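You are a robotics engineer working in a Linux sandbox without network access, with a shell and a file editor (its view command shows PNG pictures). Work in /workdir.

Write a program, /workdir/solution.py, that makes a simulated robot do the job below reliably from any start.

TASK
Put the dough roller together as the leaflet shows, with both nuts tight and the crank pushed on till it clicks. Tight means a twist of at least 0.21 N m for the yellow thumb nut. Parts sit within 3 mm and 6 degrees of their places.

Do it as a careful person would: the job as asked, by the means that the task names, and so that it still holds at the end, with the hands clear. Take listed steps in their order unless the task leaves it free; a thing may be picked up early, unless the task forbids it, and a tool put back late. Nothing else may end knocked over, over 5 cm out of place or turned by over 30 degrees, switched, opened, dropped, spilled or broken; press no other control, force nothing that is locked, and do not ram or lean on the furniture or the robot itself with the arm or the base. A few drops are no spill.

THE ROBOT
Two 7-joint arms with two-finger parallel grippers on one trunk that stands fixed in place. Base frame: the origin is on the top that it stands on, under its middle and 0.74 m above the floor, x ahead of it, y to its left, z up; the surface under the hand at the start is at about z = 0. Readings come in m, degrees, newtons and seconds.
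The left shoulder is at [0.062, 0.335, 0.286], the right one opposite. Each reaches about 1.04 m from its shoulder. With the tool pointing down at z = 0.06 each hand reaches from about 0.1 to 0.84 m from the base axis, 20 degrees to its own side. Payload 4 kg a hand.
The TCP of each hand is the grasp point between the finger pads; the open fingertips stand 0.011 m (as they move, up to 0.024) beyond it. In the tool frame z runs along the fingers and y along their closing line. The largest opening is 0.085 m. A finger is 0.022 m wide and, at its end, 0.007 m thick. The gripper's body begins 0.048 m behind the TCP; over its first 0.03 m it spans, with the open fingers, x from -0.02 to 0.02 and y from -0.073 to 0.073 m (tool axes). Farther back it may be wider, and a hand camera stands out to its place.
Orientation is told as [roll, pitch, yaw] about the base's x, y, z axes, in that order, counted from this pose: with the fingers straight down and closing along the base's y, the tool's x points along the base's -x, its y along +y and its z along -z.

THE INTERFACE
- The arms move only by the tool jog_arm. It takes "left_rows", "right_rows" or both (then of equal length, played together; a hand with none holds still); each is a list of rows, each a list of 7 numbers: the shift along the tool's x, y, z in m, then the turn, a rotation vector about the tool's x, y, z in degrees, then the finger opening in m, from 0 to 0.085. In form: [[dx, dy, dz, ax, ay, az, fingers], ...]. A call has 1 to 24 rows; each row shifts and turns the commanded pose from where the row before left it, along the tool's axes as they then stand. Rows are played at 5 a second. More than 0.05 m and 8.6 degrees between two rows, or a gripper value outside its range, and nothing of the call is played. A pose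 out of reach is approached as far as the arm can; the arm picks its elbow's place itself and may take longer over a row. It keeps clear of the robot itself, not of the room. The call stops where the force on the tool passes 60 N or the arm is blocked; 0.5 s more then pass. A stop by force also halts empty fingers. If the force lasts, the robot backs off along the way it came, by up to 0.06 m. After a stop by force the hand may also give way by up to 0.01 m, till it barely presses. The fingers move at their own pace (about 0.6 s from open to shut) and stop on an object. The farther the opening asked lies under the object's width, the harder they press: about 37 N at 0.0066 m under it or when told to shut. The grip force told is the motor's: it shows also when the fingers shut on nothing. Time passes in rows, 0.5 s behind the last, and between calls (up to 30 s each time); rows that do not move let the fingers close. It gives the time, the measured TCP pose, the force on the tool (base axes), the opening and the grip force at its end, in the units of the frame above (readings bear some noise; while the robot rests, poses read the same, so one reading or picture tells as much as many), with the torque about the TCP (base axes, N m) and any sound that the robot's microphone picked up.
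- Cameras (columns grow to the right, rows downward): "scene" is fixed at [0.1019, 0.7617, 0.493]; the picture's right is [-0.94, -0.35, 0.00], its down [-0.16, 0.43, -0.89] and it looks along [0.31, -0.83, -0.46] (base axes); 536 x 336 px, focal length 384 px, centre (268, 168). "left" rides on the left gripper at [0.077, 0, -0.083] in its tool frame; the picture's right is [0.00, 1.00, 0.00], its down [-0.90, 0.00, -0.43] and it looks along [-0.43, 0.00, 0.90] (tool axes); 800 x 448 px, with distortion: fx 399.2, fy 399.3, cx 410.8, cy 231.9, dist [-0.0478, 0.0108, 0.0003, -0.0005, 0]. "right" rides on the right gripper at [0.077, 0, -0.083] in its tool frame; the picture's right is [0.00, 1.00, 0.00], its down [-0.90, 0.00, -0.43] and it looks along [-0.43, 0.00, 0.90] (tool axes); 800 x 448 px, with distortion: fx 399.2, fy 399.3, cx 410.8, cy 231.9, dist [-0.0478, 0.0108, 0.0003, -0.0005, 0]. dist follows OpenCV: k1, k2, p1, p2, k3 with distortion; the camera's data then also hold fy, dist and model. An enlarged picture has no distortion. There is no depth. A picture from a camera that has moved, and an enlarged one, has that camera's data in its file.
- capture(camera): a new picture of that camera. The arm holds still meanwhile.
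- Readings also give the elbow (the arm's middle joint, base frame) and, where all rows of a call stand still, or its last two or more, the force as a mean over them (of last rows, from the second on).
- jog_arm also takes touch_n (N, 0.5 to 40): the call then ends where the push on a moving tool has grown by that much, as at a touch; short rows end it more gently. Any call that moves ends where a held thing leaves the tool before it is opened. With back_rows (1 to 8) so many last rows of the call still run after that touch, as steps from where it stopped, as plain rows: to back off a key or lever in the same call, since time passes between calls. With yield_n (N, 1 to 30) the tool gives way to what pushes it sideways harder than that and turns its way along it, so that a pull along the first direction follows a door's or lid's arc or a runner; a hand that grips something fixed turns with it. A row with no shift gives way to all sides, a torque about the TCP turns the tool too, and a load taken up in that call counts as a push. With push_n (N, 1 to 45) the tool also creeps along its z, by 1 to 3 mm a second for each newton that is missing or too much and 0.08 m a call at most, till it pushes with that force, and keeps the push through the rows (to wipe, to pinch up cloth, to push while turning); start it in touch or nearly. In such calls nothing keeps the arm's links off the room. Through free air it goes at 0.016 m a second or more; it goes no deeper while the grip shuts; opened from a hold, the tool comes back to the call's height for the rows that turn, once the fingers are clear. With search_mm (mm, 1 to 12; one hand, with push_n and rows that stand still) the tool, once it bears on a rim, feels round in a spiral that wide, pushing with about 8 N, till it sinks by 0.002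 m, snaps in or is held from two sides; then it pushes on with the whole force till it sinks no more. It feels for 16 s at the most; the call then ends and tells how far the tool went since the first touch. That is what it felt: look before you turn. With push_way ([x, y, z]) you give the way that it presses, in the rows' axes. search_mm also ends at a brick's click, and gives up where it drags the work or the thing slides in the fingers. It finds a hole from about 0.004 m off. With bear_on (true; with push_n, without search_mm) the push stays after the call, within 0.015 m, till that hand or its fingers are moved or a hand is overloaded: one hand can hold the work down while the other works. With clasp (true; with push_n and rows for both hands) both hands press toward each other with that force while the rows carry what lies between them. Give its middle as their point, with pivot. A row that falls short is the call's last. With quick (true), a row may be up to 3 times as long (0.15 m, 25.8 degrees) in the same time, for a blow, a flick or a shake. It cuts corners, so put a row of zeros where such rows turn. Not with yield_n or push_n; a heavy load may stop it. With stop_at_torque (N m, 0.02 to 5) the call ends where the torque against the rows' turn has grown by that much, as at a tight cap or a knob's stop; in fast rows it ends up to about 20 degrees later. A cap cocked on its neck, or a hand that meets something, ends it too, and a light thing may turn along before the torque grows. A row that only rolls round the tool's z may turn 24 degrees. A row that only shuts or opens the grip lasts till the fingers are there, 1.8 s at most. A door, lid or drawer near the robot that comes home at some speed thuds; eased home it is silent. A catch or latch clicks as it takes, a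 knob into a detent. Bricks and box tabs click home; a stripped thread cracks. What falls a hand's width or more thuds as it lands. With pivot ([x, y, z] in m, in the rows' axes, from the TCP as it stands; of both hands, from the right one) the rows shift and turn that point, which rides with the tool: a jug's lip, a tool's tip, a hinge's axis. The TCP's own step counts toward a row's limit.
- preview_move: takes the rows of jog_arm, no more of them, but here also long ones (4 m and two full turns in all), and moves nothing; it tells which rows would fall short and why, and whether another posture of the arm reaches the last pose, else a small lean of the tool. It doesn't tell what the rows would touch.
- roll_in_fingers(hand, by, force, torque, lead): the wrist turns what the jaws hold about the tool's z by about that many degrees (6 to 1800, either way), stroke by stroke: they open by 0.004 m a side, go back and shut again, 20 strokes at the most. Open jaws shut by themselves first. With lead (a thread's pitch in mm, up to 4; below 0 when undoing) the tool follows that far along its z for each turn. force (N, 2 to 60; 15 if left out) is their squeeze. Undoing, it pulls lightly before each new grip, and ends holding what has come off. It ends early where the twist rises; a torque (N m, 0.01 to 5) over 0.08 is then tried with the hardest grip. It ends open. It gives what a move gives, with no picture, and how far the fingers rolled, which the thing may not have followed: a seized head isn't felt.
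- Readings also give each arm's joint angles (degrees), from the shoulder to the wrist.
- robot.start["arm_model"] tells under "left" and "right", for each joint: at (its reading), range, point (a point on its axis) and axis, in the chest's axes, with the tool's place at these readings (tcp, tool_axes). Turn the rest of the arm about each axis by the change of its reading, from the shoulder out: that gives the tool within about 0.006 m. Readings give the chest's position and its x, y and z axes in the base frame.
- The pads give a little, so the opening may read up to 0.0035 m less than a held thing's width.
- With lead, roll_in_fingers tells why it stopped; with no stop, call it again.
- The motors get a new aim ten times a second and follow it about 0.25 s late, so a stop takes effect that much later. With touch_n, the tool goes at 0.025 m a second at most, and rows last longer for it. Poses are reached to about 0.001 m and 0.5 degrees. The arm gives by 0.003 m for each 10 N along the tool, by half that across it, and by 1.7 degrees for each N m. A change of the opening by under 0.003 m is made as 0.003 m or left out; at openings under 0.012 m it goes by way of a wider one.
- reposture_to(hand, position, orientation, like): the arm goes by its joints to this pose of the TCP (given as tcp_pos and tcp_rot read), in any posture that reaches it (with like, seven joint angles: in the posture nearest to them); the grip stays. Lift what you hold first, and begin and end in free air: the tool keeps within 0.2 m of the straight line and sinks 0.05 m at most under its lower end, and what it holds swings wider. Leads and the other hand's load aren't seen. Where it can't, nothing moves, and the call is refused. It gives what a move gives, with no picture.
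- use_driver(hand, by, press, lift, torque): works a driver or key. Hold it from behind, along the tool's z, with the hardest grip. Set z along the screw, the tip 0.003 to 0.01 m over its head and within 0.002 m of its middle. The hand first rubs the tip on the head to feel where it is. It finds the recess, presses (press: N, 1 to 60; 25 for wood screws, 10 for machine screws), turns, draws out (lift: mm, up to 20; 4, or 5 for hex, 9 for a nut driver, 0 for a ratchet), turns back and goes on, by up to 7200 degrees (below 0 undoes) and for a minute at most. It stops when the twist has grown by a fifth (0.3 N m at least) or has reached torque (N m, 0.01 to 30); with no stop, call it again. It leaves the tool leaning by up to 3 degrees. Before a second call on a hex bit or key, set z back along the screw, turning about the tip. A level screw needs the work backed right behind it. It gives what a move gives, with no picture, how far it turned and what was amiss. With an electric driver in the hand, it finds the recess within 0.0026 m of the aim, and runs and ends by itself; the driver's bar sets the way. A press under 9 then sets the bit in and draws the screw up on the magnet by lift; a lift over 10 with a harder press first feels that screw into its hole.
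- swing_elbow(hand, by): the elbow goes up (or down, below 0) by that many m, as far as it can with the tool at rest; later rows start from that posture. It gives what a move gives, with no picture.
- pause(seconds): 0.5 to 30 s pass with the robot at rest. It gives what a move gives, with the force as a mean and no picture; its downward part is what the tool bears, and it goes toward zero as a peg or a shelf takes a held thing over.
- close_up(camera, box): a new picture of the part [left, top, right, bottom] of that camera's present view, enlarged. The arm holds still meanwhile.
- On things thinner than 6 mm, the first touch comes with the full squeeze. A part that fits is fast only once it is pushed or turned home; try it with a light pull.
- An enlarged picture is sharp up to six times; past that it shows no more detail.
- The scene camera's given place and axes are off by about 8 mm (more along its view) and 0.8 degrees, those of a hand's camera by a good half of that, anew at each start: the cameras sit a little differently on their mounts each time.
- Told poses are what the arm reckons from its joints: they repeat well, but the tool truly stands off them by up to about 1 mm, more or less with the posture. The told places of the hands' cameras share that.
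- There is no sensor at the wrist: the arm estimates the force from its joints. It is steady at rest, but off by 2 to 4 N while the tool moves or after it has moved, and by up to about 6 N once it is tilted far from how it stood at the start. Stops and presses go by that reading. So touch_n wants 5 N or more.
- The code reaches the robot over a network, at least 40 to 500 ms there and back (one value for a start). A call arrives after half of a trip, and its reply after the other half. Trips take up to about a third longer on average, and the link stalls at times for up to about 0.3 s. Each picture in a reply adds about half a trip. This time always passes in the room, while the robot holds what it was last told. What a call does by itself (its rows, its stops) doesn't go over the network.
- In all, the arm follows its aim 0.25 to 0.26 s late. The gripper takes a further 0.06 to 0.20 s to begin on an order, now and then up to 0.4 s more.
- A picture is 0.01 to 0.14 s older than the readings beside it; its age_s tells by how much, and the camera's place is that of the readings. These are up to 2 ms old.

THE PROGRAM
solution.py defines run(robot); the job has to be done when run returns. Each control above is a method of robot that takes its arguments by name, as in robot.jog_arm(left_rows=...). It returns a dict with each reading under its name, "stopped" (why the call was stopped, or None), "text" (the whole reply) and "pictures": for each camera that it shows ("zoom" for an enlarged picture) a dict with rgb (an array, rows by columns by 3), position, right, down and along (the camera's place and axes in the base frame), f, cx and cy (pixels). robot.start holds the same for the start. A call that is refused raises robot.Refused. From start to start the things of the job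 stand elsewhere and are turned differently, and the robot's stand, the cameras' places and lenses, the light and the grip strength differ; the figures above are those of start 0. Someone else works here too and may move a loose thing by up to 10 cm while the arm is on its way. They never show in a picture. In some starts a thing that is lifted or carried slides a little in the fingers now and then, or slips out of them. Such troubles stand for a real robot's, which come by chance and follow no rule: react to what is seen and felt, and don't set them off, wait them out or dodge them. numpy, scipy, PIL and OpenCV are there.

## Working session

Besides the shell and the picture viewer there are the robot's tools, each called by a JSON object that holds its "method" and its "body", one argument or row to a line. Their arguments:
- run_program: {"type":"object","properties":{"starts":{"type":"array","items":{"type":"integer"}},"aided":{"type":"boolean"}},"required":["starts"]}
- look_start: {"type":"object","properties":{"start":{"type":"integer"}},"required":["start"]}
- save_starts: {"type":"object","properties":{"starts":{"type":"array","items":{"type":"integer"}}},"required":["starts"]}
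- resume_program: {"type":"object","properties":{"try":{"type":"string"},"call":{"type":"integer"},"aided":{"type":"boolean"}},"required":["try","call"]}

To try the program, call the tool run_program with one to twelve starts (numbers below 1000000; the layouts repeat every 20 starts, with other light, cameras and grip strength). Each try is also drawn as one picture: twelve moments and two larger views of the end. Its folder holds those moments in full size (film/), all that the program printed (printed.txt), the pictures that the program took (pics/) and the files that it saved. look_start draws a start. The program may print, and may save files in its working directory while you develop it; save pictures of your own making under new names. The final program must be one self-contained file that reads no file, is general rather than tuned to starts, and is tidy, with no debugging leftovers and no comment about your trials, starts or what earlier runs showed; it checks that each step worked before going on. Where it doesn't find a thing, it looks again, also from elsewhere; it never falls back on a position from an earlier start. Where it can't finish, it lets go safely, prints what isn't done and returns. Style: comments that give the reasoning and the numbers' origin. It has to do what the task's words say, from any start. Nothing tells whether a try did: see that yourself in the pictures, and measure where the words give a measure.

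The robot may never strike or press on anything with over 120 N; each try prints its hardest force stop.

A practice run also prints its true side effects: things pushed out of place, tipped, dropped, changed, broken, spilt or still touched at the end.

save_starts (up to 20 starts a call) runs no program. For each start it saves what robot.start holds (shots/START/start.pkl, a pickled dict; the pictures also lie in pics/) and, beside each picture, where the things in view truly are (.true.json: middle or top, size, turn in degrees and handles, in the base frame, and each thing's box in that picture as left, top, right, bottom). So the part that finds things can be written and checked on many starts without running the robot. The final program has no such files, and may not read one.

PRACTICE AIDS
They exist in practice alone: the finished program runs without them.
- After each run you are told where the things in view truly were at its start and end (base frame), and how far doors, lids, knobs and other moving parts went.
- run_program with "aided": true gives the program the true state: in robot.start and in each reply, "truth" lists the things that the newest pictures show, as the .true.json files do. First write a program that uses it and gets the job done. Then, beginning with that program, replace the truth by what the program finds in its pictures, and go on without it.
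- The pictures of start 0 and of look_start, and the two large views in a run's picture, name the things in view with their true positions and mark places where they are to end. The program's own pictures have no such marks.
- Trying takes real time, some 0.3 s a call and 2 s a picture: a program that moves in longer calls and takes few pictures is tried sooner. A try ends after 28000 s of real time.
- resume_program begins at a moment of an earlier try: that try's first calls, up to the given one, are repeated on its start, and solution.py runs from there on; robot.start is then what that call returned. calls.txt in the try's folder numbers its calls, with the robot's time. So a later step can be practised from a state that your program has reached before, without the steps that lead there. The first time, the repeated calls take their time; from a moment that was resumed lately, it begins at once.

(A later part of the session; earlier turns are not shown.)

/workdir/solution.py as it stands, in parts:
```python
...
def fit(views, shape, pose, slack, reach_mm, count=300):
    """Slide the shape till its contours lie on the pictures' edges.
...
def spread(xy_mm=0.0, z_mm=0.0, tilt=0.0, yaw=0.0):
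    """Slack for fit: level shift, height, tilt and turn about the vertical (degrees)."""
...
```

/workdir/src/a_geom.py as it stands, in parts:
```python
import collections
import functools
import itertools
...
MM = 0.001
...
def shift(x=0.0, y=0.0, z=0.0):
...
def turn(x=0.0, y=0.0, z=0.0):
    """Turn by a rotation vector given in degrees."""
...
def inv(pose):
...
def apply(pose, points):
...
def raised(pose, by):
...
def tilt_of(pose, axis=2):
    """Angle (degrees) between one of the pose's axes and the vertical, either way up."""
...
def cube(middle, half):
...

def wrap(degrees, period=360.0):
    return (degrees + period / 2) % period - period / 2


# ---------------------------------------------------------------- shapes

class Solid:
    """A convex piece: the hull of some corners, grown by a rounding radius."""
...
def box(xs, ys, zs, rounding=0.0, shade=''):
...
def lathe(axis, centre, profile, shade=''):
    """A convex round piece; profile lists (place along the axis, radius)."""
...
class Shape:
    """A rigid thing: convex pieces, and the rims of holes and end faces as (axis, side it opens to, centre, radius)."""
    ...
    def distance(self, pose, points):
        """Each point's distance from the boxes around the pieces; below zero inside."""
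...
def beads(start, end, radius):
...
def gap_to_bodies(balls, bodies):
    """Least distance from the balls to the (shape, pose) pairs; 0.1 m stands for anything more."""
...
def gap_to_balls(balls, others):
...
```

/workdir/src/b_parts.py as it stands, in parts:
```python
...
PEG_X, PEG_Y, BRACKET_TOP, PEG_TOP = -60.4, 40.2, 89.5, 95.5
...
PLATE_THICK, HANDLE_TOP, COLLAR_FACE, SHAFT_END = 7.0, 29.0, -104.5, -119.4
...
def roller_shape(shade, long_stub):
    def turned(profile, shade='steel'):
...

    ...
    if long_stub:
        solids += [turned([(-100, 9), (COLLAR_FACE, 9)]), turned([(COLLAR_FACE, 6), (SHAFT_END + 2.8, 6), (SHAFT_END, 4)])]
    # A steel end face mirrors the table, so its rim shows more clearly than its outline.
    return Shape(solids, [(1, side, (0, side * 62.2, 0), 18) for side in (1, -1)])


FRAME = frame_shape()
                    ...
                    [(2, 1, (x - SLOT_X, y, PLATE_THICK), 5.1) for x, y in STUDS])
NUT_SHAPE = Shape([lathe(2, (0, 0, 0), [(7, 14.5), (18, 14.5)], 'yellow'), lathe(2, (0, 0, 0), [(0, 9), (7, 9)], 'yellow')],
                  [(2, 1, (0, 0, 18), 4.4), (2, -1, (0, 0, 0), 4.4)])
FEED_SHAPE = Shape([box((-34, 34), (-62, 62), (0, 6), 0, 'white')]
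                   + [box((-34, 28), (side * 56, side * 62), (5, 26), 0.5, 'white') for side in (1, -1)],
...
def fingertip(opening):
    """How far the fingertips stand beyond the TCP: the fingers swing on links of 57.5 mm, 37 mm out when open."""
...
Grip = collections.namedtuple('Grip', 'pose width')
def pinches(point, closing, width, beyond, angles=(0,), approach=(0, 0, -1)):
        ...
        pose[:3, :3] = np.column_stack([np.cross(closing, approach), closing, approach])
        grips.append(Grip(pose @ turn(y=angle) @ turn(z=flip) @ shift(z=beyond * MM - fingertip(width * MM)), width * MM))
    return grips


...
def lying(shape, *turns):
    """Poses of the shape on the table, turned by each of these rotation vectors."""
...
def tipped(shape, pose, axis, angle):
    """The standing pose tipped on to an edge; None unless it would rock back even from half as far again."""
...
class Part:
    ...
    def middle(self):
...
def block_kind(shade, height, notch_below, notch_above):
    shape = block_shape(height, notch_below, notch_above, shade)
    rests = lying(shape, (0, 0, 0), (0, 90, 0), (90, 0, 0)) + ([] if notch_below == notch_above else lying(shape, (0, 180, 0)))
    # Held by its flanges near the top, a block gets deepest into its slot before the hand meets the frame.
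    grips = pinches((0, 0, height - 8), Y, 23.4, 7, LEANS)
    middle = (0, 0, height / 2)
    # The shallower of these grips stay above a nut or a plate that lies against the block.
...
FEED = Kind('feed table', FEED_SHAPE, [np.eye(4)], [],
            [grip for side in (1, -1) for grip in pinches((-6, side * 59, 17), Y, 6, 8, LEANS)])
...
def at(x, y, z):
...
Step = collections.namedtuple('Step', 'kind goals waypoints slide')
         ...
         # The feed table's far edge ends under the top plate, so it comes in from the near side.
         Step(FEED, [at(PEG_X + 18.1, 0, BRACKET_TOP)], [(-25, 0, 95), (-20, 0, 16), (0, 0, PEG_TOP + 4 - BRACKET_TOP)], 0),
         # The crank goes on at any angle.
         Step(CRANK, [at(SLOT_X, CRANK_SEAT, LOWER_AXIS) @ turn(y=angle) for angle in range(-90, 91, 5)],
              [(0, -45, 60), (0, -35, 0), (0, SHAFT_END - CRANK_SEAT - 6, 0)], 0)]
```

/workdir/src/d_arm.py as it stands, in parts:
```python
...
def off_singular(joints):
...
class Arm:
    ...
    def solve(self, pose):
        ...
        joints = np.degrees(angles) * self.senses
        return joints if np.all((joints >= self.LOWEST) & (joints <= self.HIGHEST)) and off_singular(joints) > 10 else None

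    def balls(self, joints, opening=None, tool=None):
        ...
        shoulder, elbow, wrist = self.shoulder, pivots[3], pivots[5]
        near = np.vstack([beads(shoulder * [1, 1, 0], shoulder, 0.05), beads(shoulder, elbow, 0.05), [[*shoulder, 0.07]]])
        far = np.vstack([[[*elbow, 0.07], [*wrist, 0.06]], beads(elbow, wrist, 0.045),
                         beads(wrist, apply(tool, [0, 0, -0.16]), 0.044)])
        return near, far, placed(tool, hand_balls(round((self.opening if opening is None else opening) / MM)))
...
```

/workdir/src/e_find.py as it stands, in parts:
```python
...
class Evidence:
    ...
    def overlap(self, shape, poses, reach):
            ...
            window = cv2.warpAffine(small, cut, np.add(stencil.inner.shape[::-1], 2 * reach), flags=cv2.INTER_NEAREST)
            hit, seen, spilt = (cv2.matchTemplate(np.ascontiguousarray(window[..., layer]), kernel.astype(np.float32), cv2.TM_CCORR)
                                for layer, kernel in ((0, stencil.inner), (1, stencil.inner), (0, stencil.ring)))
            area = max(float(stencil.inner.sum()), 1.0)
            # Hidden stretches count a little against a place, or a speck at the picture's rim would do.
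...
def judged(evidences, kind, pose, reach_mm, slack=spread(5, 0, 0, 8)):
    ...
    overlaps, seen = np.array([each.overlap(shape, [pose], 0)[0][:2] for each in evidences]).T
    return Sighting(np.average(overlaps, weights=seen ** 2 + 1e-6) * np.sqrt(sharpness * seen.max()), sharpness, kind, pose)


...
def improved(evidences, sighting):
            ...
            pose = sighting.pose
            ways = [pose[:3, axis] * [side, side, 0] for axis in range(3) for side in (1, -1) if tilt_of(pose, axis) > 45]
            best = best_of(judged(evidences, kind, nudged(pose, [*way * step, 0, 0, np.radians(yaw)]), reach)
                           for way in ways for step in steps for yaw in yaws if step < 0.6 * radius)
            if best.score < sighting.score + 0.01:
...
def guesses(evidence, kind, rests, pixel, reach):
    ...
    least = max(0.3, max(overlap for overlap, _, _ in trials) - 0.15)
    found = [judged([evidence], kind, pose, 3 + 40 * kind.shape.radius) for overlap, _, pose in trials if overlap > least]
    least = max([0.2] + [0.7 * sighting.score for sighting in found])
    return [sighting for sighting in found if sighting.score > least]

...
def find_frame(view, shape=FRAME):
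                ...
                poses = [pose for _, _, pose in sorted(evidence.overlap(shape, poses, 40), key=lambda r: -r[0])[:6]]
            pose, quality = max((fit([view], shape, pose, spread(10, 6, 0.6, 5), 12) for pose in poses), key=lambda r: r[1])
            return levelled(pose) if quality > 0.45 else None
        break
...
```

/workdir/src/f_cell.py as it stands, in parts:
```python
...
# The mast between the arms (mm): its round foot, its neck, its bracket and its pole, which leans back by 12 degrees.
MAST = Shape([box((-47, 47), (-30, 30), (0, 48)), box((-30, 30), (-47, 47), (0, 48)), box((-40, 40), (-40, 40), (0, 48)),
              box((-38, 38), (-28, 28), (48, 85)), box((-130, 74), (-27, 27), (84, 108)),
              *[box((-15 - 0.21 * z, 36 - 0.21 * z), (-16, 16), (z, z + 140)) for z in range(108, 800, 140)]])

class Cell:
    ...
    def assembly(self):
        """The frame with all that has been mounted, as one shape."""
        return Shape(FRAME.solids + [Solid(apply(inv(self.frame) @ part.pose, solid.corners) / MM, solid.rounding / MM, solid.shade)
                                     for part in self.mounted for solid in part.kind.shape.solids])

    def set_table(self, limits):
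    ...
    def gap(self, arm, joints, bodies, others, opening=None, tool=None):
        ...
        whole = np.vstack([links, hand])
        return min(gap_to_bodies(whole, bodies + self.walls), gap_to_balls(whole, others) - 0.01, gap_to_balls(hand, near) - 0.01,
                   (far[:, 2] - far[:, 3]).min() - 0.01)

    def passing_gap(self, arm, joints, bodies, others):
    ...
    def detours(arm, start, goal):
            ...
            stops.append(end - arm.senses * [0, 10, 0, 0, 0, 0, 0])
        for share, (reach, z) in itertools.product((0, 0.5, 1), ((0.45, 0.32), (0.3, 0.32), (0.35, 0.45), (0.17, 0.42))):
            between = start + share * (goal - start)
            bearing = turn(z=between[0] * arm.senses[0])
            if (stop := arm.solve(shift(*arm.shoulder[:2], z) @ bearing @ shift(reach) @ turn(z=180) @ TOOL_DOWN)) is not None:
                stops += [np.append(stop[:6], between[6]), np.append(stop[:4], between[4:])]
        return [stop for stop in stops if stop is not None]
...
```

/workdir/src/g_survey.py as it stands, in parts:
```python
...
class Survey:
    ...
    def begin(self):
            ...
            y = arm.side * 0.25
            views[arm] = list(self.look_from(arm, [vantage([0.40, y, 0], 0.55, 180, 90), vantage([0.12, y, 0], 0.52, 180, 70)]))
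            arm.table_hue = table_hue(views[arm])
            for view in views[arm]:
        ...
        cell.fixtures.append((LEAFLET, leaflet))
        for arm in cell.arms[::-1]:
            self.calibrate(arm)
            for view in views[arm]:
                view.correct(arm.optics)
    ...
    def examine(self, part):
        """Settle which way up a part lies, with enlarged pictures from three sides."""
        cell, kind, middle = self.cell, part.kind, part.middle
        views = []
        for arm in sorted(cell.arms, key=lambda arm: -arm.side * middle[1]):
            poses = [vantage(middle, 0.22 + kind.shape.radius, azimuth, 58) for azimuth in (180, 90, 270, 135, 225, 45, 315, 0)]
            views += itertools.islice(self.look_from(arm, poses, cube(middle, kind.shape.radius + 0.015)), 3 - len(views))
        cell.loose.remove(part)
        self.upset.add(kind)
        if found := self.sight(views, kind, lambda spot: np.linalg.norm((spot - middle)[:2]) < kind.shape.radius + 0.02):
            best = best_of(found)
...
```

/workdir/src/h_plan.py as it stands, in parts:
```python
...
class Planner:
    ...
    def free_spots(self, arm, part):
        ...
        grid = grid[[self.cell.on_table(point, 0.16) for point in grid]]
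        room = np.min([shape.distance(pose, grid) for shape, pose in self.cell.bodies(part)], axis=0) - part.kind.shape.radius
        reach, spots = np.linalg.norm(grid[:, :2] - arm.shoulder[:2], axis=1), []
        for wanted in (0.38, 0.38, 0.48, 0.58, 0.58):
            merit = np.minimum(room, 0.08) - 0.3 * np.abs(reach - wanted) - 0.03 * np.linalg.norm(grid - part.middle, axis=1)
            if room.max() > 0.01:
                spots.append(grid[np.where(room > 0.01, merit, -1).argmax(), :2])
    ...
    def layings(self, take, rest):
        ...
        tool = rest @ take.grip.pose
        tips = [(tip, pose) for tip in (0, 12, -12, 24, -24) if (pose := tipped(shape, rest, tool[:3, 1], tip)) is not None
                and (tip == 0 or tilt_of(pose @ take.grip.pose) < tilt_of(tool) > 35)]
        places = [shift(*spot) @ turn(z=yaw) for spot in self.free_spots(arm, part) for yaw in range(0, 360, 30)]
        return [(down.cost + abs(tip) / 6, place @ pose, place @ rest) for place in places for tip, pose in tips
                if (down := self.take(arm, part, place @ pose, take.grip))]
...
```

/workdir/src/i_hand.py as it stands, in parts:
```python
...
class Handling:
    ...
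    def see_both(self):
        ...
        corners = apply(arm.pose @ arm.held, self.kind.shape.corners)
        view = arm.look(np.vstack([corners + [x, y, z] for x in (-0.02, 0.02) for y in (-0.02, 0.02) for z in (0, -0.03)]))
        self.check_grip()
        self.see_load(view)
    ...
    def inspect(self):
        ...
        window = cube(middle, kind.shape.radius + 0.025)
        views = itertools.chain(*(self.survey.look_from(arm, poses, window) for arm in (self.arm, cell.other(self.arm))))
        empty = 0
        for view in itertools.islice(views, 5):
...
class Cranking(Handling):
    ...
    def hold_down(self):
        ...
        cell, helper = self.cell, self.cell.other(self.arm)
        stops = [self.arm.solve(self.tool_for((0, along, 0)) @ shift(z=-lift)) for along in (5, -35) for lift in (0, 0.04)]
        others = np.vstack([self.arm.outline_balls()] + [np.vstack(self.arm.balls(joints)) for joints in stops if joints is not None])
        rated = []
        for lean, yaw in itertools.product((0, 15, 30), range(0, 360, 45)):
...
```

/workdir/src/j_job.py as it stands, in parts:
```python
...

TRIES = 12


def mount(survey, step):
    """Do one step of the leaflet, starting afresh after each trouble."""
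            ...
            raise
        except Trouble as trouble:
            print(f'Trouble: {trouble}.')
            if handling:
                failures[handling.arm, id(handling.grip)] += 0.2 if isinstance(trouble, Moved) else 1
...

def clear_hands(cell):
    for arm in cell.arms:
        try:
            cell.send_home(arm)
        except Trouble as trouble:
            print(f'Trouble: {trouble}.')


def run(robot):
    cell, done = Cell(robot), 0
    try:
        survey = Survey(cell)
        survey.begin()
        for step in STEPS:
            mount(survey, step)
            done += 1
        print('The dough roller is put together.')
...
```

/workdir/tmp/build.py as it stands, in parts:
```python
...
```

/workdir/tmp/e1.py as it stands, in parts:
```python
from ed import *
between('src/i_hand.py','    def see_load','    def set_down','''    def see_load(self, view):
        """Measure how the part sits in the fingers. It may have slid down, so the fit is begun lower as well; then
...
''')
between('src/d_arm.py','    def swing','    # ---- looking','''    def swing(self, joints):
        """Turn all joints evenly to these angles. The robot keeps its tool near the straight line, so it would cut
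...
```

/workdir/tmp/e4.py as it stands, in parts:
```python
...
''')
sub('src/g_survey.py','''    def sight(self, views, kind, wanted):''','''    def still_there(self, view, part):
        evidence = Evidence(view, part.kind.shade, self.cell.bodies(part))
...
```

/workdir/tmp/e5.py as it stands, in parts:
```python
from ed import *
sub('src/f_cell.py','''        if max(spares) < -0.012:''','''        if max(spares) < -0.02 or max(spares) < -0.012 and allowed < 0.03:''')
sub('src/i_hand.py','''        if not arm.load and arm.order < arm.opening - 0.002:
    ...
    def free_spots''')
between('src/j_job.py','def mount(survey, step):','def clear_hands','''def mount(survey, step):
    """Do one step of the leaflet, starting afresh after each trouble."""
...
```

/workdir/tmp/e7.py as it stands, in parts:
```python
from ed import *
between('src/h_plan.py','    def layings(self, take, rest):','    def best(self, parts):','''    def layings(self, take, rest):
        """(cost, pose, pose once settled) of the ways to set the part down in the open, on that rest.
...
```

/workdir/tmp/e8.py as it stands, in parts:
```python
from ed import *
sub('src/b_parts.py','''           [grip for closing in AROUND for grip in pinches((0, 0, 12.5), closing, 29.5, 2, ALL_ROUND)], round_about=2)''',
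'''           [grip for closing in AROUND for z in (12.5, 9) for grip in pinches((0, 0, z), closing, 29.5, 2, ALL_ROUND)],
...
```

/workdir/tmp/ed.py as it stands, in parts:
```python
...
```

```bash
cd /workdir/tmp && cat > e9.py <<'EOF'
from ed import *
sub('src/a_geom.py','import collections\n','''"""Puts the dough roller together as its leaflet shows.

The hands' cameras find the frame and the parts by fitting models of them to the pictures. For each of the leaflet's
steps a hand and a grip are chosen; the part is lined up over its seat by eye, brought home by feel, and checked in a
picture from the side. A part that has been moved or lost is looked for anew, and turned over if need be.
"""
import collections
''')
f='src/b_parts.py'
sub(f,"""        solids += [turned([(-100, 9), (COLLAR_FACE, 9)]), turned([(COLLAR_FACE, 6), (SHAFT_END + 2.8, 6), (SHAFT_END, 4)])]
""","""        solids += [turned([(-100, 9), (COLLAR_FACE, 9)]),
                   turned([(COLLAR_FACE, 6), (SHAFT_END + 2.8, 6), (SHAFT_END, 4)])]
""")
sub(f,"""NUT_SHAPE = Shape([lathe(2, (0, 0, 0), [(7, 14.5), (18, 14.5)], 'yellow'), lathe(2, (0, 0, 0), [(0, 9), (7, 9)], 'yellow')],
""","""NUT_SHAPE = Shape([lathe(2, (0, 0, 0), [(7, 14.5), (18, 14.5)], 'yellow'),
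                   lathe(2, (0, 0, 0), [(0, 9), (7, 9)], 'yellow')],
""")
sub(f,"""        grips.append(Grip(pose @ turn(y=angle) @ turn(z=flip) @ shift(z=beyond * MM - fingertip(width * MM)), width * MM))
""","""        pose = pose @ turn(y=angle) @ turn(z=flip) @ shift(z=beyond * MM - fingertip(width * MM))
        grips.append(Grip(pose, width * MM))
""")
sub(f,"""    rests = lying(shape, (0, 0, 0), (0, 90, 0), (90, 0, 0)) + ([] if notch_below == notch_above else lying(shape, (0, 180, 0)))
""","""    rests = lying(shape, (0, 0, 0), (0, 90, 0), (90, 0, 0))
    if notch_below != notch_above:
        rests += lying(shape, (0, 180, 0))
""")
sub(f,"""         Step(FEED, [at(PEG_X + 18.1, 0, BRACKET_TOP)], [(-25, 0, 95), (-20, 0, 16), (0, 0, PEG_TOP + 4 - BRACKET_TOP)], 0),
""","""         Step(FEED, [at(PEG_X + 18.1, 0, BRACKET_TOP)],
              [(-25, 0, 95), (-20, 0, 16), (0, 0, PEG_TOP + 4 - BRACKET_TOP)], 0),
""")
f='src/d_arm.py'
sub(f,"""        return joints if np.all((joints >= self.LOWEST) & (joints <= self.HIGHEST)) and off_singular(joints) > 10 else None
""","""        in_range = np.all((joints >= self.LOWEST) & (joints <= self.HIGHEST))
        return joints if in_range and off_singular(joints) > 10 else None
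""")
sub(f,"""        near = np.vstack([beads(shoulder * [1, 1, 0], shoulder, 0.05), beads(shoulder, elbow, 0.05), [[*shoulder, 0.07]]])
""","""        near = np.vstack([beads(shoulder * [1, 1, 0], shoulder, 0.05), beads(shoulder, elbow, 0.05),
                          [[*shoulder, 0.07]]])
""")
f='src/e_find.py'
sub(f,"""            hit, seen, spilt = (cv2.matchTemplate(np.ascontiguousarray(window[..., layer]), kernel.astype(np.float32), cv2.TM_CCORR)
                                for layer, kernel in ((0, stencil.inner), (1, stencil.inner), (0, stencil.ring)))
""","""            hit, seen, spilt = (cv2.matchTemplate(window[..., layer].copy(), kernel.astype(np.float32), cv2.TM_CCORR)
                                for layer, kernel in ((0, stencil.inner), (1, stencil.inner), (0, stencil.ring)))
""")
sub(f,"""    return Sighting(np.average(overlaps, weights=seen ** 2 + 1e-6) * np.sqrt(sharpness * seen.max()), sharpness, kind, pose)
""","""    overlap = np.average(overlaps, weights=seen ** 2 + 1e-6)
    return Sighting(overlap * np.sqrt(sharpness * seen.max()), sharpness, kind, pose)
""")
sub(f,"""            ways = [pose[:3, axis] * [side, side, 0] for axis in range(3) for side in (1, -1) if tilt_of(pose, axis) > 45]
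""","""            ways = [pose[:3, axis] * [side, side, 0]
                    for axis in range(3) for side in (1, -1) if tilt_of(pose, axis) > 45]
""")
sub(f,"""    found = [judged([evidence], kind, pose, 3 + 40 * kind.shape.radius) for overlap, _, pose in trials if overlap > least]
""","""    found = [judged([evidence], kind, pose, 3 + 40 * kind.shape.radius)
             for overlap, _, pose in trials if overlap > least]
""")
sub(f,"""            pose, quality = max((fit([view], shape, pose, spread(10, 6, 0.6, 5), 12) for pose in poses), key=lambda r: r[1])
""","""            fits = [fit([view], shape, pose, spread(10, 6, 0.6, 5), 12) for pose in poses]
            pose, quality = max(fits, key=lambda found: found[1])
""")
f='src/f_cell.py'
sub(f,"""MAST = Shape([box((-47, 47), (-30, 30), (0, 48)), box((-30, 30), (-47, 47), (0, 48)), box((-40, 40), (-40, 40), (0, 48)),
              box((-38, 38), (-28, 28), (48, 85)), box((-130, 74), (-27, 27), (84, 108)),
""","""MAST = Shape([*[box((-x, x), (-y, y), (0, 48)) for x, y in ((47, 30), (30, 47), (40, 40))],
              box((-38, 38), (-28, 28), (48, 85)), box((-130, 74), (-27, 27), (84, 108)),
""")
sub(f,"""        return Shape(FRAME.solids + [Solid(apply(inv(self.frame) @ part.pose, solid.corners) / MM, solid.rounding / MM, solid.shade)
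                                     for part in self.mounted for solid in part.kind.shape.solids])
""","""        added = [Solid(apply(inv(self.frame) @ part.pose, solid.corners) / MM, solid.rounding / MM, solid.shade)
                 for part in self.mounted for solid in part.kind.shape.solids]
        return Shape(FRAME.solids + added)
""")
sub(f,"""        return min(gap_to_bodies(whole, bodies + self.walls), gap_to_balls(whole, others) - 0.01, gap_to_balls(hand, near) - 0.01,
                   (far[:, 2] - far[:, 3]).min() - 0.01)
""","""        return min(gap_to_bodies(whole, bodies + self.walls), gap_to_balls(whole, others) - 0.01,
                   gap_to_balls(hand, near) - 0.01, (far[:, 2] - far[:, 3]).min() - 0.01)
""")
sub(f,"""        for share, (reach, z) in itertools.product((0, 0.5, 1), ((0.45, 0.32), (0.3, 0.32), (0.35, 0.45), (0.17, 0.42))):
""","""        drawn_in = ((0.45, 0.32), (0.3, 0.32), (0.35, 0.45), (0.17, 0.42))
        for share, (reach, z) in itertools.product((0, 0.5, 1), drawn_in):
""")
sub(f,"""            if (stop := arm.solve(shift(*arm.shoulder[:2], z) @ bearing @ shift(reach) @ turn(z=180) @ TOOL_DOWN)) is not None:
""","""            stop = arm.solve(shift(*arm.shoulder[:2], z) @ bearing @ shift(reach) @ turn(z=180) @ TOOL_DOWN)
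            if stop is not None:
""")
f='src/g_survey.py'
sub(f,"""            views[arm] = list(self.look_from(arm, [vantage([0.40, y, 0], 0.55, 180, 90), vantage([0.12, y, 0], 0.52, 180, 70)]))
""","""            poses = [vantage([0.40, y, 0], 0.55, 180, 90), vantage([0.12, y, 0], 0.52, 180, 70)]
            views[arm] = list(self.look_from(arm, poses))
""")
sub(f,"""        for arm in cell.arms[::-1]:
            for view in self.look_from(arm, [vantage(cell.frame[:3, 3], 0.5, azimuth, 80) for azimuth in (180, 120, 240)]):
""","""        poses = [vantage(cell.frame[:3, 3], 0.5, azimuth, 80) for azimuth in (180, 120, 240)]
        for arm in cell.arms[::-1]:
            for view in self.look_from(arm, poses):
""")
sub(f,"""        cell, kind, middle = self.cell, part.kind, part.middle
        views = []
        for arm in sorted(cell.arms, key=lambda arm: -arm.side * middle[1]):
            poses = [vantage(middle, 0.22 + kind.shape.radius, azimuth, 58) for azimuth in (180, 90, 270, 135, 225, 45, 315, 0)]
            views += itertools.islice(self.look_from(arm, poses, cube(middle, kind.shape.radius + 0.015)), 3 - len(views))
""","""        cell, kind, middle, radius = self.cell, part.kind, part.middle, part.kind.shape.radius
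        poses = [vantage(middle, 0.22 + radius, azimuth, 58) for azimuth in (180, 90, 270, 135, 225, 45, 315, 0)]
        views = []
        for arm in sorted(cell.arms, key=lambda arm: -arm.side * middle[1]):
            views += itertools.islice(self.look_from(arm, poses, cube(middle, radius + 0.015)), 3 - len(views))
""")
sub(f,"np.linalg.norm((spot - middle)[:2]) < kind.shape.radius + 0.02):","np.linalg.norm((spot - middle)[:2]) < radius + 0.02):")
f='src/h_plan.py'
sub(f,"""        room = np.min([shape.distance(pose, grid) for shape, pose in self.cell.bodies(part)], axis=0) - part.kind.shape.radius
        reach, spots = np.linalg.norm(grid[:, :2] - arm.shoulder[:2], axis=1), []
""","""        room = np.min([shape.distance(pose, grid) for shape, pose in self.cell.bodies(part)], axis=0)
        room -= part.kind.shape.radius
        reach = np.linalg.norm(grid[:, :2] - arm.shoulder[:2], axis=1)
        way, spots = np.linalg.norm(grid - part.middle, axis=1), []
""")
sub(f,"- 0.03 * np.linalg.norm(grid - part.middle, axis=1)\n","- 0.03 * way\n")
sub(f,"""        tips = [(tip, pose) for tip in (0, 12, -12, 24, -24) if (pose := tipped(shape, rest, tool[:3, 1], tip)) is not None
                and (tip == 0 or tilt_of(pose @ take.grip.pose) < tilt_of(tool) > 35)]
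""","""        tips = [(tip, pose) for tip in (0, 12, -12, 24, -24)
                if (pose := tipped(shape, rest, tool[:3, 1], tip)) is not None
                and (tip == 0 or tilt_of(pose @ take.grip.pose) < tilt_of(tool) > 35)]
""")
f='src/i_hand.py'
sub(f,"""        view = arm.look(np.vstack([corners + [x, y, z] for x in (-0.02, 0.02) for y in (-0.02, 0.02) for z in (0, -0.03)]))
""","""        margins = itertools.product((-0.02, 0.02), (-0.02, 0.02), (0, -0.03))
        view = arm.look(np.vstack([corners + margin for margin in margins]))
""")
sub(f,"""        views = itertools.chain(*(self.survey.look_from(arm, poses, window) for arm in (self.arm, cell.other(self.arm))))
""","""        views = (view for arm in (self.arm, cell.other(self.arm)) for view in self.survey.look_from(arm, poses, window))
""")
sub(f,"""        stops = [self.arm.solve(self.tool_for((0, along, 0)) @ shift(z=-lift)) for along in (5, -35) for lift in (0, 0.04)]
        others = np.vstack([self.arm.outline_balls()] + [np.vstack(self.arm.balls(joints)) for joints in stops if joints is not None])
""","""        # It keeps clear of all the postures in which the crank is pushed on and let go.
        stops = [self.arm.solve(self.tool_for((0, along, 0)) @ shift(z=-lift))
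                 for along in (5, -35) for lift in (0, 0.04)]
        others = np.vstack([self.arm.outline_balls()]
                           + [np.vstack(self.arm.balls(joints)) for joints in stops if joints is not None])
""")
f='src/j_job.py'
sub(f,"TRIES = 12\n","""TRIES = 12
# A picture that shows next to nothing can make a fit break down; that is met like any other trouble.
TROUBLES = (Trouble, ValueError, cv2.error)
""")
sub(f,"""        except Trouble as trouble:
            print(f'Trouble: {trouble}.')
            if handling:""","""        except TROUBLES as trouble:
            print(f'Trouble: {trouble}.')
            if handling:""")
between(f,"def clear_hands","def run(",'''def clear_hands(cell):
    """Park both arms. A part that could not be put anywhere is first lowered till it rests on something."""
    for arm in cell.arms:
        try:
            if arm.load:
                above = arm.pose
                arm.feel(raised(above, -above[2, 3]), 7)
                arm.load = None
                arm.set_opening(arm.opening + 2 * RELEASE)
                arm.line(above, 0.012)
            cell.send_home(arm)
        except Trouble as trouble:
            print(f'Trouble: {trouble}.')


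''')
sub(f,"""    except Trouble as trouble:
        print(f'Stopped""","""    except TROUBLES as trouble:
        print(f'Stopped""")
EOF
python3 e9.py && cd .. && python3 tmp/build.py && awk 'length>120 {print FILENAME":"FNR":"$0}' solution.py; python3 - <<'EOF'
import ast,re,collections
src=open('/workdir/solution.py').read();t=ast.parse(src)
names=collections.Counter(re.findall(r'[A-Za-z_]\w*',src))
defs=set()
for n in ast.walk(t):
    if isinstance(n,(ast.FunctionDef,ast.ClassDef)):defs.add(n.name)
    elif isinstance(n,ast.Name) and isinstance(n.ctx,ast.Store):defs.add(n.id)
    elif isinstance(n,ast.Attribute) and isinstance(n.ctx,ast.Store):defs.add(n.attr)
    elif isinstance(n,ast.alias):defs.add(n.asname or n.name)
    elif isinstance(n,ast.arg):defs.add(n.arg)
print([d for d in defs if names[d]<2])
# unused locals / args
for fn in ast.walk(t):
    if isinstance(fn,ast.FunctionDef):
        st={n.id for n in ast.walk(fn) if isinstance(n,ast.Name) and isinstance(n.ctx,ast.Store)}|{a.arg for a in fn.args.args}
        ld={n.id for n in ast.walk(fn) if isinstance(n,ast.Name) and isinstance(n.ctx,ast.Load)}
        u=st-ld-{'_','self'}
        if u:print(fn.name,u)
EOF
(time python3 tmp/t34.py 0) 2>&1 | tail -15
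```

```text
['wrap']
reseat {'pose'}
23 11 []
27 11 []
34 11 []
37 11 []
41 11 []

real	3m41.254s
user	3m51.205s
sys	0m1.884s
```

```bash
cd /workdir/tmp && python3 - <<'EOF'
from ed import *
sub('src/a_geom.py','''def wrap(degrees, period=360.0):
    return (degrees + period / 2) % period - period / 2


''','')
EOF
cd .. && python3 tmp/build.py && python3 -c "import solution; print('ok')" && sed -n 76,92p solution.py && cp -r src bak/ctx8b
```

```text
ok
def levelled(pose):
    """The pose stood squarely on the table."""
    return shift(*pose[:2, 3]) @ turn(z=heading(pose))


def cube(middle, half):
    return middle + half * np.array(list(itertools.product((-1, 1), repeat=3)))


def angle_between(a, b):
    return np.degrees(np.arctan2(np.linalg.norm(np.cross(a, b)), np.dot(a, b)))


# ---------------------------------------------------------------- shapes

class Solid:
    """A convex piece: the hull of some corners, grown by a rounding radius."""
```

{"method": "run_program", "body": {
  "starts": [210,211,212,213,214,215,216,217,218,219]
}}

```text
start 210: the program ran to its end; ended at 1398 s after 529 calls; force stops 0; side effects: none; picture: runs/027_start210/film.png
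truly, at the start (base frame, m): white bearing block middle [0.301, 0.326, 0.013], turned -163.0 degrees; white bearing block middle [0.452, 0.164, 0.013], turned -41.0 degrees; red bearing block middle [0.18, 0.398, 0.021], turned -21.0 degrees; red bearing block middle [0.288, -0.169, 0.021], turned -37.0 degrees; blue bearing block middle [0.207, 0.336, 0.015], turned 91.0 degrees; blue bearing block middle [0.526, -0.161, 0.015], turned 23.0 degrees; steel roller middle [0.404, 0.432, 0.034], turned -7.0 degrees; wooden roller middle [0.485, 0.437, 0.034], turned -7.0 degrees; top plate middle [0.269, -0.029, 0.015], turned 12.0 degrees; feed table middle [0.441, -0.066, 0.013], turned -79.0 degrees; crank middle [0.376, -0.223, 0.012], turned -4.0 degrees; yellow thumb nut middle [0.147, -0.178, 0.009], turned 121.0 degrees; yellow thumb nut middle [0.426, -0.335, 0.009], turned -63.0 degrees; leaflet middle [0.62, 0.107, 0.133], turned -85.0 degrees; roller rest middle [0.445, 0.442, 0.018], turned -97.0 degrees; dough roller frame middle [0.315, 0.16, 0.084], turned -90.0 degrees
truly, at the end (base frame, m): white bearing block middle [0.336, 0.085, 0.063], turned 90.0 degrees; white bearing block middle [0.335, 0.236, 0.063], turned 90.0 degrees; red bearing block middle [0.335, 0.086, 0.098], turned -90.0 degrees; red bearing block middle [0.335, 0.236, 0.098], turned -90.0 degrees; blue bearing block middle [0.335, 0.085, 0.134], turned 90.0 degrees; steel roller middle [0.335, 0.145, 0.076], turned -180.0 degrees; wooden roller middle [0.336, 0.16, 0.119], turned 3.0 degrees; top plate middle [0.335, 0.16, 0.165], turned 90.0 degrees; feed table middle [0.272, 0.16, 0.103], turned -90.0 degrees; crank middle [0.335, 0.021, 0.051], turned 179.0 degrees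; yellow thumb nut middle [0.313, 0.235, 0.166], turned 101.0 degrees; yellow thumb nut middle [0.357, 0.085, 0.166], turned -81.0 degrees; roller rest middle [0.445, 0.442, 0.018], turned -97.0 degrees
Trouble: the crank lies otherwise than it seemed.
The dough roller is put together.

start 211: the program ran to its end; ended at 1560 s after 595 calls; force stops 0; side effects: none; picture: runs/027_start211/film.png
truly, at the start (base frame, m): white bearing block middle [0.08, 0.226, 0.013], turned 62.0 degrees; white bearing block middle [0.447, -0.004, 0.013], turned -111.0 degrees; red bearing block middle [0.244, 0.189, 0.021], turned 158.0 degrees; red bearing block middle [0.181, -0.289, 0.021], turned 166.0 degrees; blue bearing block middle [0.089, 0.047, 0.015], turned 64.0 degrees; blue bearing block middle [0.04, -0.195, 0.015], turned -164.0 degrees; steel roller middle [0.325, 0.196, 0.034], turned 2.0 degrees; wooden roller middle [0.404, 0.213, 0.034], turned 2.0 degrees; top plate middle [0.317, -0.358, 0.015], turned -93.0 degrees; feed table middle [0.426, -0.204, 0.013], turned -88.0 degrees; crank middle [0.464, -0.454, 0.012], turned -36.0 degrees; yellow thumb nut middle [0.394, -0.304, 0.009], turned -88.0 degrees; leaflet middle [0.591, -0.095, 0.133], turned -90.0 degrees; roller rest middle [0.364, 0.212, 0.018], turned -88.0 degrees; dough roller frame middle [0.265, -0.09, 0.084], turned -90.0 degrees
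truly, at the end (base frame, m): white bearing block middle [0.286, -0.165, 0.063], turned 90.0 degrees; red bearing block middle [0.286, -0.014, 0.098], turned 90.0 degrees; red bearing block middle [0.285, -0.165, 0.098], turned -89.0 degrees; blue bearing block middle [0.285, -0.014, 0.134], turned -90.0 degrees; blue bearing block middle [0.285, -0.165, 0.134], turned 91.0 degrees; steel roller middle [0.285, -0.105, 0.076], turned -180.0 degrees; wooden roller middle [0.285, -0.09, 0.119], turned 177.0 degrees; top plate middle [0.285, -0.09, 0.165], turned -90.0 degrees; feed table middle [0.222, -0.09, 0.103], turned -90.0 degrees; crank middle [0.285, -0.229, 0.051], turned 179.0 degrees; yellow thumb nut middle [0.307, -0.165, 0.166], turned -68.0 degrees; yellow thumb nut middle [0.264, -0.015, 0.166], turned -107.0 degrees
Trouble: the white block lies otherwise than it seemed.
The dough roller is put together.

start 212: the program ran to its end; ended at 1536 s after 559 calls; force stops 0; side effects: none; picture: runs/027_start212/film.png
truly, at the start (base frame, m): white bearing block middle [0.448, -0.459, 0.013], turned -14.0 degrees; red bearing block middle [0.23, 0.377, 0.021], turned 26.0 degrees; red bearing block middle [0.238, -0.229, 0.021], turned -109.0 degrees; blue bearing block middle [0.187, -0.091, 0.015], turned -125.0 degrees; blue bearing block middle [0.294, -0.228, 0.015], turned 16.0 degrees; steel roller middle [0.379, 0.229, 0.034], turned 11.0 degrees; wooden roller middle [0.455, 0.259, 0.034], turned 11.0 degrees; top plate middle [0.249, -0.441, 0.015], turned -159.0 degrees; feed table middle [0.461, -0.225, 0.013], turned -138.0 degrees; crank middle [0.533, -0.369, 0.012], turned -1.0 degrees; yellow thumb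 nut middle [0.103, -0.146, 0.009], turned -149.0 degrees; yellow thumb nut middle [0.313, -0.319, 0.009], turned 164.0 degrees; leaflet middle [0.647, -0.053, 0.133], turned -91.0 degrees; roller rest middle [0.416, 0.251, 0.018], turned -79.0 degrees; dough roller frame middle [0.315, -0.04, 0.084], turned -90.0 degrees
truly, at the end (base frame, m): white bearing block middle [0.335, -0.115, 0.063], turned -90.0 degrees; white bearing block middle [0.335, 0.036, 0.063], turned 90.0 degrees; red bearing block middle [0.335, -0.115, 0.098], turned 90.0 degrees; red bearing block middle [0.335, 0.036, 0.098], turned -90.0 degrees; blue bearing block middle [0.335, -0.115, 0.134], turned 90.0 degrees; steel roller middle [0.335, -0.054, 0.076], turned 180.0 degrees; wooden roller middle [0.336, -0.04, 0.119], turned 176.0 degrees; top plate middle [0.335, -0.039, 0.165], turned 89.0 degrees; feed table middle [0.273, -0.039, 0.103], turned -90.0 degrees; crank middle [0.334, -0.178, 0.051], turned 179.0 degrees; yellow thumb nut middle [0.314, 0.035, 0.166], turned -158.0 degrees
Trouble: the right hand stopped short: stopped in row 6 (right hand): the held thing left the tool; the commanded pose is now the measured one.
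The dough roller is put together.

start 213: the program ran to its end; ended at 1514 s after 532 calls; force stops 0; side effects: none; picture: runs/027_start213/film.png
truly, at the start (base frame, m): white bearing block middle [0.543, 0.28, 0.013], turned 12.0 degrees; white bearing block middle [0.129, 0.101, 0.013], turned -33.0 degrees; red bearing block middle [0.424, 0.235, 0.021], turned -4.0 degrees; red bearing block middle [0.185, 0.087, 0.021], turned -75.0 degrees; blue bearing block middle [0.207, 0.377, 0.015], turned -127.0 degrees; blue bearing block middle [0.138, -0.25, 0.015], turned 153.0 degrees; steel roller middle [0.357, 0.355, 0.034], turned -3.0 degrees; wooden roller middle [0.437, 0.366, 0.034], turned -3.0 degrees; top plate middle [0.191, -0.096, 0.015], turned -164.0 degrees; feed table middle [0.491, -0.278, 0.013], turned -67.0 degrees; crank middle [0.383, -0.103, 0.012], turned 18.0 degrees; yellow thumb nut middle [0.269, -0.224, 0.009], turned 80.0 degrees; yellow thumb nut middle [0.386, -0.193, 0.009], turned 114.0 degrees; dough roller frame middle [0.315, 0.11, 0.084], turned -90.0 degrees; leaflet middle [0.645, 0.021, 0.133], turned -89.0 degrees; roller rest middle [0.397, 0.368, 0.018], turned -93.0 degrees
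truly, at the end (base frame, m): white bearing block middle [0.334, 0.186, 0.063], turned 90.0 degrees; white bearing block middle [0.336, 0.035, 0.063], turned -89.0 degrees; red bearing block middle [0.335, 0.186, 0.098], turned 90.0 degrees; red bearing block middle [0.335, 0.035, 0.098], turned -89.0 degrees; blue bearing block middle [0.335, 0.035, 0.134], turned 90.0 degrees; blue bearing block middle [0.335, 0.186, 0.134], turned 90.0 degrees; steel roller middle [0.335, 0.095, 0.076], turned -179.0 degrees; wooden roller middle [0.335, 0.11, 0.119], turned 177.0 degrees; top plate middle [0.335, 0.11, 0.165], turned -90.0 degrees; feed table middle [0.272, 0.111, 0.103], turned -90.0 degrees; crank middle [0.335, -0.029, 0.051], turned -180.0 degrees; yellow thumb nut middle [0.357, 0.035, 0.166], turned 65.0 degrees; yellow thumb nut middle [0.314, 0.185, 0.166], turned 97.0 degrees; roller rest middle [0.397, 0.368, 0.018], turned -93.0 degrees
Trouble: the feed table lies otherwise than it seemed.
The dough roller is put together.

start 214: the program ran to its end; ended at 1530 s after 547 calls; force stops 0; side effects: none; picture: runs/027_start214/film.png
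truly, at the start (base frame, m): white bearing block middle [0.548, 0.146, 0.013], turned -112.0 degrees; white bearing block middle [0.471, -0.058, 0.013], turned 50.0 degrees; red bearing block middle [0.196, 0.007, 0.021], turned 143.0 degrees; red bearing block middle [0.354, -0.219, 0.021], turned 126.0 degrees; blue bearing block middle [0.084, 0.072, 0.015], turned 132.0 degrees; blue bearing block middle [0.22, -0.187, 0.015], turned -19.0 degrees; steel roller middle [0.273, 0.223, 0.034], turned 23.0 degrees; wooden roller middle [0.341, 0.267, 0.034], turned 23.0 degrees; top plate middle [0.028, -0.163, 0.015], turned 104.0 degrees; feed table middle [0.46, -0.219, 0.013], turned -72.0 degrees; crank middle [0.478, -0.395, 0.012], turned -21.0 degrees; yellow thumb nut middle [0.288, -0.309, 0.009], turned -47.0 degrees; yellow thumb nut middle [0.337, -0.44, 0.009], turned 15.0 degrees; leaflet middle [0.628, -0.103, 0.133], turned -89.0 degrees; dough roller frame middle [0.315, -0.04, 0.084], turned -90.0 degrees; roller rest middle [0.304, 0.252, 0.018], turned -67.0 degrees
truly, at the end (base frame, m): white bearing block middle [0.336, -0.115, 0.063], turned 90.0 degrees; white bearing block middle [0.336, 0.036, 0.063], turned 90.0 degrees; red bearing block middle [0.335, -0.115, 0.098], turned 90.0 degrees; red bearing block middle [0.335, 0.036, 0.098], turned 90.0 degrees; blue bearing block middle [0.335, -0.115, 0.134], turned 92.0 degrees; blue bearing block middle [0.335, 0.036, 0.134], turned 90.0 degrees; steel roller middle [0.335, -0.056, 0.076], turned 180.0 degrees; wooden roller middle [0.336, -0.039, 0.119], turned 3.0 degrees; top plate middle [0.336, -0.041, 0.165], turned 90.0 degrees; feed table middle [0.273, -0.041, 0.103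], turned -90.0 degrees; crank middle [0.335, -0.18, 0.051], turned 179.0 degrees; yellow thumb nut middle [0.356, -0.115, 0.166], turned -41.0 degrees; yellow thumb nut middle [0.314, 0.035, 0.166], turned 0.0 degrees; roller rest middle [0.304, 0.252, 0.018], turned -67.0 degrees
The dough roller is put together.

start 215: the program ran to its end; ended at 1619 s after 626 calls; force stops 0; side effects: none; picture: runs/027_start215/film.png
truly, at the start (base frame, m): white bearing block middle [0.247, 0.387, 0.013], turned 134.0 degrees; white bearing block middle [0.129, -0.104, 0.013], turned 173.0 degrees; red bearing block middle [0.177, 0.447, 0.021], turned 176.0 degrees; red bearing block middle [0.063, -0.156, 0.021], turned 41.0 degrees; blue bearing block middle [0.482, -0.351, 0.015], turned 81.0 degrees; steel roller middle [0.338, 0.378, 0.034], turned 2.0 degrees; wooden roller middle [0.418, 0.396, 0.034], turned 2.0 degrees; top plate middle [0.329, -0.099, 0.015], turned -92.0 degrees; feed table middle [0.426, 0.058, 0.013], turned -82.0 degrees; crank middle [0.418, -0.195, 0.012], turned -3.0 degrees; yellow thumb nut middle [0.106, 0.01, 0.009], turned -16.0 degrees; yellow thumb nut middle [0.449, -0.105, 0.009], turned -176.0 degrees; dough roller frame middle [0.265, 0.11, 0.084], turned -90.0 degrees; leaflet middle [0.594, 0.11, 0.133], turned -90.0 degrees; roller rest middle [0.378, 0.394, 0.018], turned -88.0 degrees
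truly, at the end (base frame, m): white bearing block middle [0.285, 0.035, 0.063], turned -90.0 degrees; white bearing block middle [0.285, 0.186, 0.063], turned -90.0 degrees; red bearing block middle [0.285, 0.035, 0.098], turned 90.0 degrees; red bearing block middle [0.285, 0.186, 0.098], turned -90.0 degrees; blue bearing block middle [0.285, 0.034, 0.134], turned -90.0 degrees; blue bearing block middle [0.285, 0.186, 0.134], turned -90.0 degrees; steel roller middle [0.285, 0.095, 0.076], turned -180.0 degrees; wooden roller middle [0.285, 0.11, 0.119], turned 176.0 degrees; top plate middle [0.284, 0.11, 0.165], turned -90.0 degrees; feed table middle [0.222, 0.11, 0.103], turned -90.0 degrees; crank middle [0.285, -0.029, 0.051], turned 179.0 degrees; yellow thumb nut middle [0.307, 0.035, 0.166], turned -83.0 degrees; yellow thumb nut middle [0.264, 0.185, 0.166], turned 166.0 degrees; roller rest middle [0.378, 0.394, 0.018], turned -88.0 degrees
Trouble: the left hand stopped short: stopped in row 6 (left hand): the held thing left the tool; the commanded pose is now the measured one.
Trouble: the thumb nut lies otherwise than it seemed.
Trouble: the left hand stopped short: stopped in row 7 (left hand): the held thing left the tool; the commanded pose is now the measured one.
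The dough roller is put together.

start 216: the program ran to its end; ended at 1359 s after 505 calls; force stops 0; side effects: none; picture: runs/027_start216/film.png
truly, at the start (base frame, m): white bearing block middle [0.483, 0.065, 0.013], turned 6.0 degrees; white bearing block middle [0.234, -0.106, 0.013], turned -157.0 degrees; red bearing block middle [0.19, 0.238, 0.021], turned -137.0 degrees; red bearing block middle [0.15, 0.129, 0.021], turned -41.0 degrees; blue bearing block middle [0.291, 0.514, 0.015], turned -47.0 degrees; blue bearing block middle [0.458, -0.367, 0.015], turned 84.0 degrees; steel roller middle [0.369, 0.375, 0.034], turned -1.0 degrees; wooden roller middle [0.449, 0.389, 0.034], turned -1.0 degrees; top plate middle [0.417, -0.107, 0.015], turned -169.0 degrees; feed table middle [0.245, -0.324, 0.013], turned 10.0 degrees; crank middle [0.4, -0.238, 0.012], turned -34.0 degrees; yellow thumb nut middle [0.137, -0.144, 0.009], turned 56.0 degrees; yellow thumb nut middle [0.406, -0.016, 0.009], turned -17.0 degrees; dough roller frame middle [0.315, 0.11, 0.084], turned -90.0 degrees; leaflet middle [0.639, 0.119, 0.133], turned -93.0 degrees; roller rest middle [0.409, 0.389, 0.018], turned -91.0 degrees
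truly, at the end (base frame, m): white bearing block middle [0.335, 0.035, 0.063], turned 90.0 degrees; white bearing block middle [0.335, 0.186, 0.063], turned -90.0 degrees; red bearing block middle [0.335, 0.035, 0.098], turned 91.0 degrees; red bearing block middle [0.335, 0.186, 0.098], turned -90.0 degrees; blue bearing block middle [0.335, 0.035, 0.134], turned 90.0 degrees; steel roller middle [0.335, 0.095, 0.076], turned -180.0 degrees; wooden roller middle [0.335, 0.11, 0.119], turned 176.0 degrees; top plate middle [0.335, 0.11, 0.165], turned -90.0 degrees; feed table middle [0.272, 0.11, 0.103], turned -90.0 degrees; crank middle [0.334, -0.029, 0.051], turned 180.0 degrees; yellow thumb nut middle [0.313, 0.185, 0.166], turned 30.0 degrees; yellow thumb nut middle [0.357, 0.035, 0.166], turned -40.0 degrees; roller rest middle [0.409, 0.389, 0.018], turned -91.0 degrees
The dough roller is put together.

start 217: the program ran to its end; ended at 1523 s after 554 calls; force stops 0; side effects: none; picture: runs/027_start217/film.png
truly, at the start (base frame, m): white bearing block middle [0.357, -0.073, 0.013], turned -34.0 degrees; white bearing block middle [0.123, 0.229, 0.013], turned -28.0 degrees; red bearing block middle [0.025, 0.455, 0.021], turned 29.0 degrees; red bearing block middle [0.121, 0.098, 0.021], turned -24.0 degrees; blue bearing block middle [0.023, 0.163, 0.015], turned -19.0 degrees; blue bearing block middle [0.115, 0.022, 0.015], turned 164.0 degrees; steel roller middle [0.273, 0.35, 0.034], turned -26.0 degrees; wooden roller middle [0.352, 0.328, 0.034], turned -26.0 degrees; top plate middle [0.165, -0.166, 0.015], turned 158.0 degrees; feed table middle [0.423, 0.129, 0.013], turned 100.0 degrees; crank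 middle [0.385, -0.245, 0.012], turned -8.0 degrees; yellow thumb nut middle [0.31, -0.178, 0.009], turned -87.0 degrees; yellow thumb nut middle [0.239, -0.3, 0.009], turned 53.0 degrees; roller rest middle [0.316, 0.346, 0.018], turned -116.0 degrees; leaflet middle [0.59, 0.109, 0.133], turned -89.0 degrees; dough roller frame middle [0.265, 0.11, 0.084], turned -90.0 degrees
truly, at the end (base frame, m): white bearing block middle [0.285, 0.186, 0.063], turned -90.0 degrees; white bearing block middle [0.286, 0.035, 0.063], turned -90.0 degrees; red bearing block middle [0.285, 0.034, 0.098], turned -90.0 degrees; blue bearing block middle [0.285, 0.035, 0.134], turned -90.0 degrees; steel roller middle [0.286, 0.095, 0.076], turned -180.0 degrees; wooden roller middle [0.286, 0.11, 0.119], turned 177.0 degrees; top plate middle [0.285, 0.11, 0.164], turned 90.0 degrees; feed table middle [0.223, 0.11, 0.103], turned -90.0 degrees; crank middle [0.284, -0.029, 0.051], turned 180.0 degrees; yellow thumb nut middle [0.307, 0.035, 0.166], turned 25.0 degrees; roller rest middle [0.316, 0.345, 0.018], turned -116.0 degrees
The dough roller is put together.

start 218: the program ran to its end; ended at 1580 s after 635 calls; force stops 0; side effects: none; picture: runs/027_start218/film.png
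truly, at the start (base frame, m): white bearing block middle [0.164, 0.137, 0.013], turned 100.0 degrees; white bearing block middle [0.472, 0.044, 0.013], turned 110.0 degrees; red bearing block middle [0.515, 0.388, 0.021], turned -18.0 degrees; red bearing block middle [0.23, -0.292, 0.021], turned 102.0 degrees; blue bearing block middle [0.611, -0.196, 0.015], turned -78.0 degrees; steel roller middle [0.3, 0.32, 0.034], turned 11.0 degrees; wooden roller middle [0.376, 0.35, 0.034], turned 11.0 degrees; top plate middle [0.153, -0.172, 0.015], turned -10.0 degrees; feed table middle [0.401, -0.133, 0.013], turned -58.0 degrees; crank middle [0.475, -0.277, 0.012], turned 13.0 degrees; yellow thumb nut middle [0.472, -0.36, 0.009], turned -158.0 degrees; yellow thumb nut middle [0.143, 0.045, 0.009], turned -47.0 degrees; dough roller frame middle [0.315, 0.06, 0.084], turned -90.0 degrees; leaflet middle [0.636, 0.066, 0.133], turned -85.0 degrees; roller rest middle [0.336, 0.342, 0.018], turned -79.0 degrees
truly, at the end (base frame, m): white bearing block middle [0.335, -0.015, 0.063], turned -90.0 degrees; white bearing block middle [0.335, 0.136, 0.063], turned 90.0 degrees; red bearing block middle [0.335, 0.136, 0.098], turned 90.0 degrees; red bearing block middle [0.334, -0.014, 0.098], turned 90.0 degrees; blue bearing block middle [0.335, -0.015, 0.134], turned 90.0 degrees; steel roller middle [0.335, 0.046, 0.076], turned 180.0 degrees; wooden roller middle [0.335, 0.06, 0.119], turned 177.0 degrees; top plate middle [0.335, 0.06, 0.165], turned -90.0 degrees; feed table middle [0.272, 0.061, 0.103], turned -90.0 degrees; crank middle [0.334, -0.078, 0.051], turned 178.0 degrees; roller rest middle [0.335, 0.342, 0.018], turned -79.0 degrees
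Trouble: the left arm stopped on its way: stopped (left hand): the held thing left the tool; the commanded pose is now the measured one.
Trouble: the left hand stopped short: stopped in row 5 (left hand): the held thing left the tool; the commanded pose is now the measured one.
The dough roller is put together.

start 219: the program ran to its end; ended at 1462 s after 574 calls; force stops 0; side effects: none; picture: runs/027_start219/film.png
truly, at the start (base frame, m): white bearing block middle [0.232, 0.204, 0.013], turned 104.0 degrees; white bearing block middle [0.482, 0.212, 0.013], turned 172.0 degrees; red bearing block middle [0.142, 0.227, 0.021], turned -175.0 degrees; red bearing block middle [0.379, -0.269, 0.021], turned 169.0 degrees; blue bearing block middle [0.234, 0.266, 0.015], turned 8.0 degrees; blue bearing block middle [0.173, -0.005, 0.015], turned 102.0 degrees; steel roller middle [0.377, 0.361, 0.034], turned -22.0 degrees; wooden roller middle [0.457, 0.344, 0.034], turned -22.0 degrees; top plate middle [0.228, -0.196, 0.015], turned -11.0 degrees; feed table middle [0.413, -0.155, 0.013], turned -107.0 degrees; crank middle [0.597, -0.214, 0.012], turned 35.0 degrees; yellow thumb nut middle [0.284, -0.078, 0.009], turned 111.0 degrees; yellow thumb nut middle [0.595, -0.335, 0.009], turned -13.0 degrees; leaflet middle [0.645, 0.063, 0.133], turned -90.0 degrees; dough roller frame middle [0.315, 0.06, 0.084], turned -90.0 degrees; roller rest middle [0.42, 0.36, 0.018], turned -112.0 degrees
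truly, at the end (base frame, m): white bearing block middle [0.335, -0.015, 0.063], turned 90.0 degrees; white bearing block middle [0.334, 0.136, 0.063], turned -90.0 degrees; red bearing block middle [0.335, -0.015, 0.098], turned 90.0 degrees; red bearing block middle [0.335, 0.136, 0.098], turned -90.0 degrees; blue bearing block middle [0.335, -0.015, 0.134], turned -90.0 degrees; steel roller middle [0.335, 0.044, 0.076], turned -180.0 degrees; wooden roller middle [0.334, 0.06, 0.119], turned 3.0 degrees; top plate middle [0.335, 0.06, 0.165], turned 90.0 degrees; feed table middle [0.272, 0.061, 0.103], turned -90.0 degrees; crank middle [0.334, -0.08, 0.051], turned 180.0 degrees; yellow thumb nut middle [0.356, -0.015, 0.166], turned 97.0 degrees; yellow thumb nut middle [0.313, 0.135, 0.166], turned -27.0 degrees; roller rest middle [0.419, 0.36, 0.018], turned -112.0 degrees
Trouble: the red block lies otherwise than it seemed.
The dough roller is put together.
```

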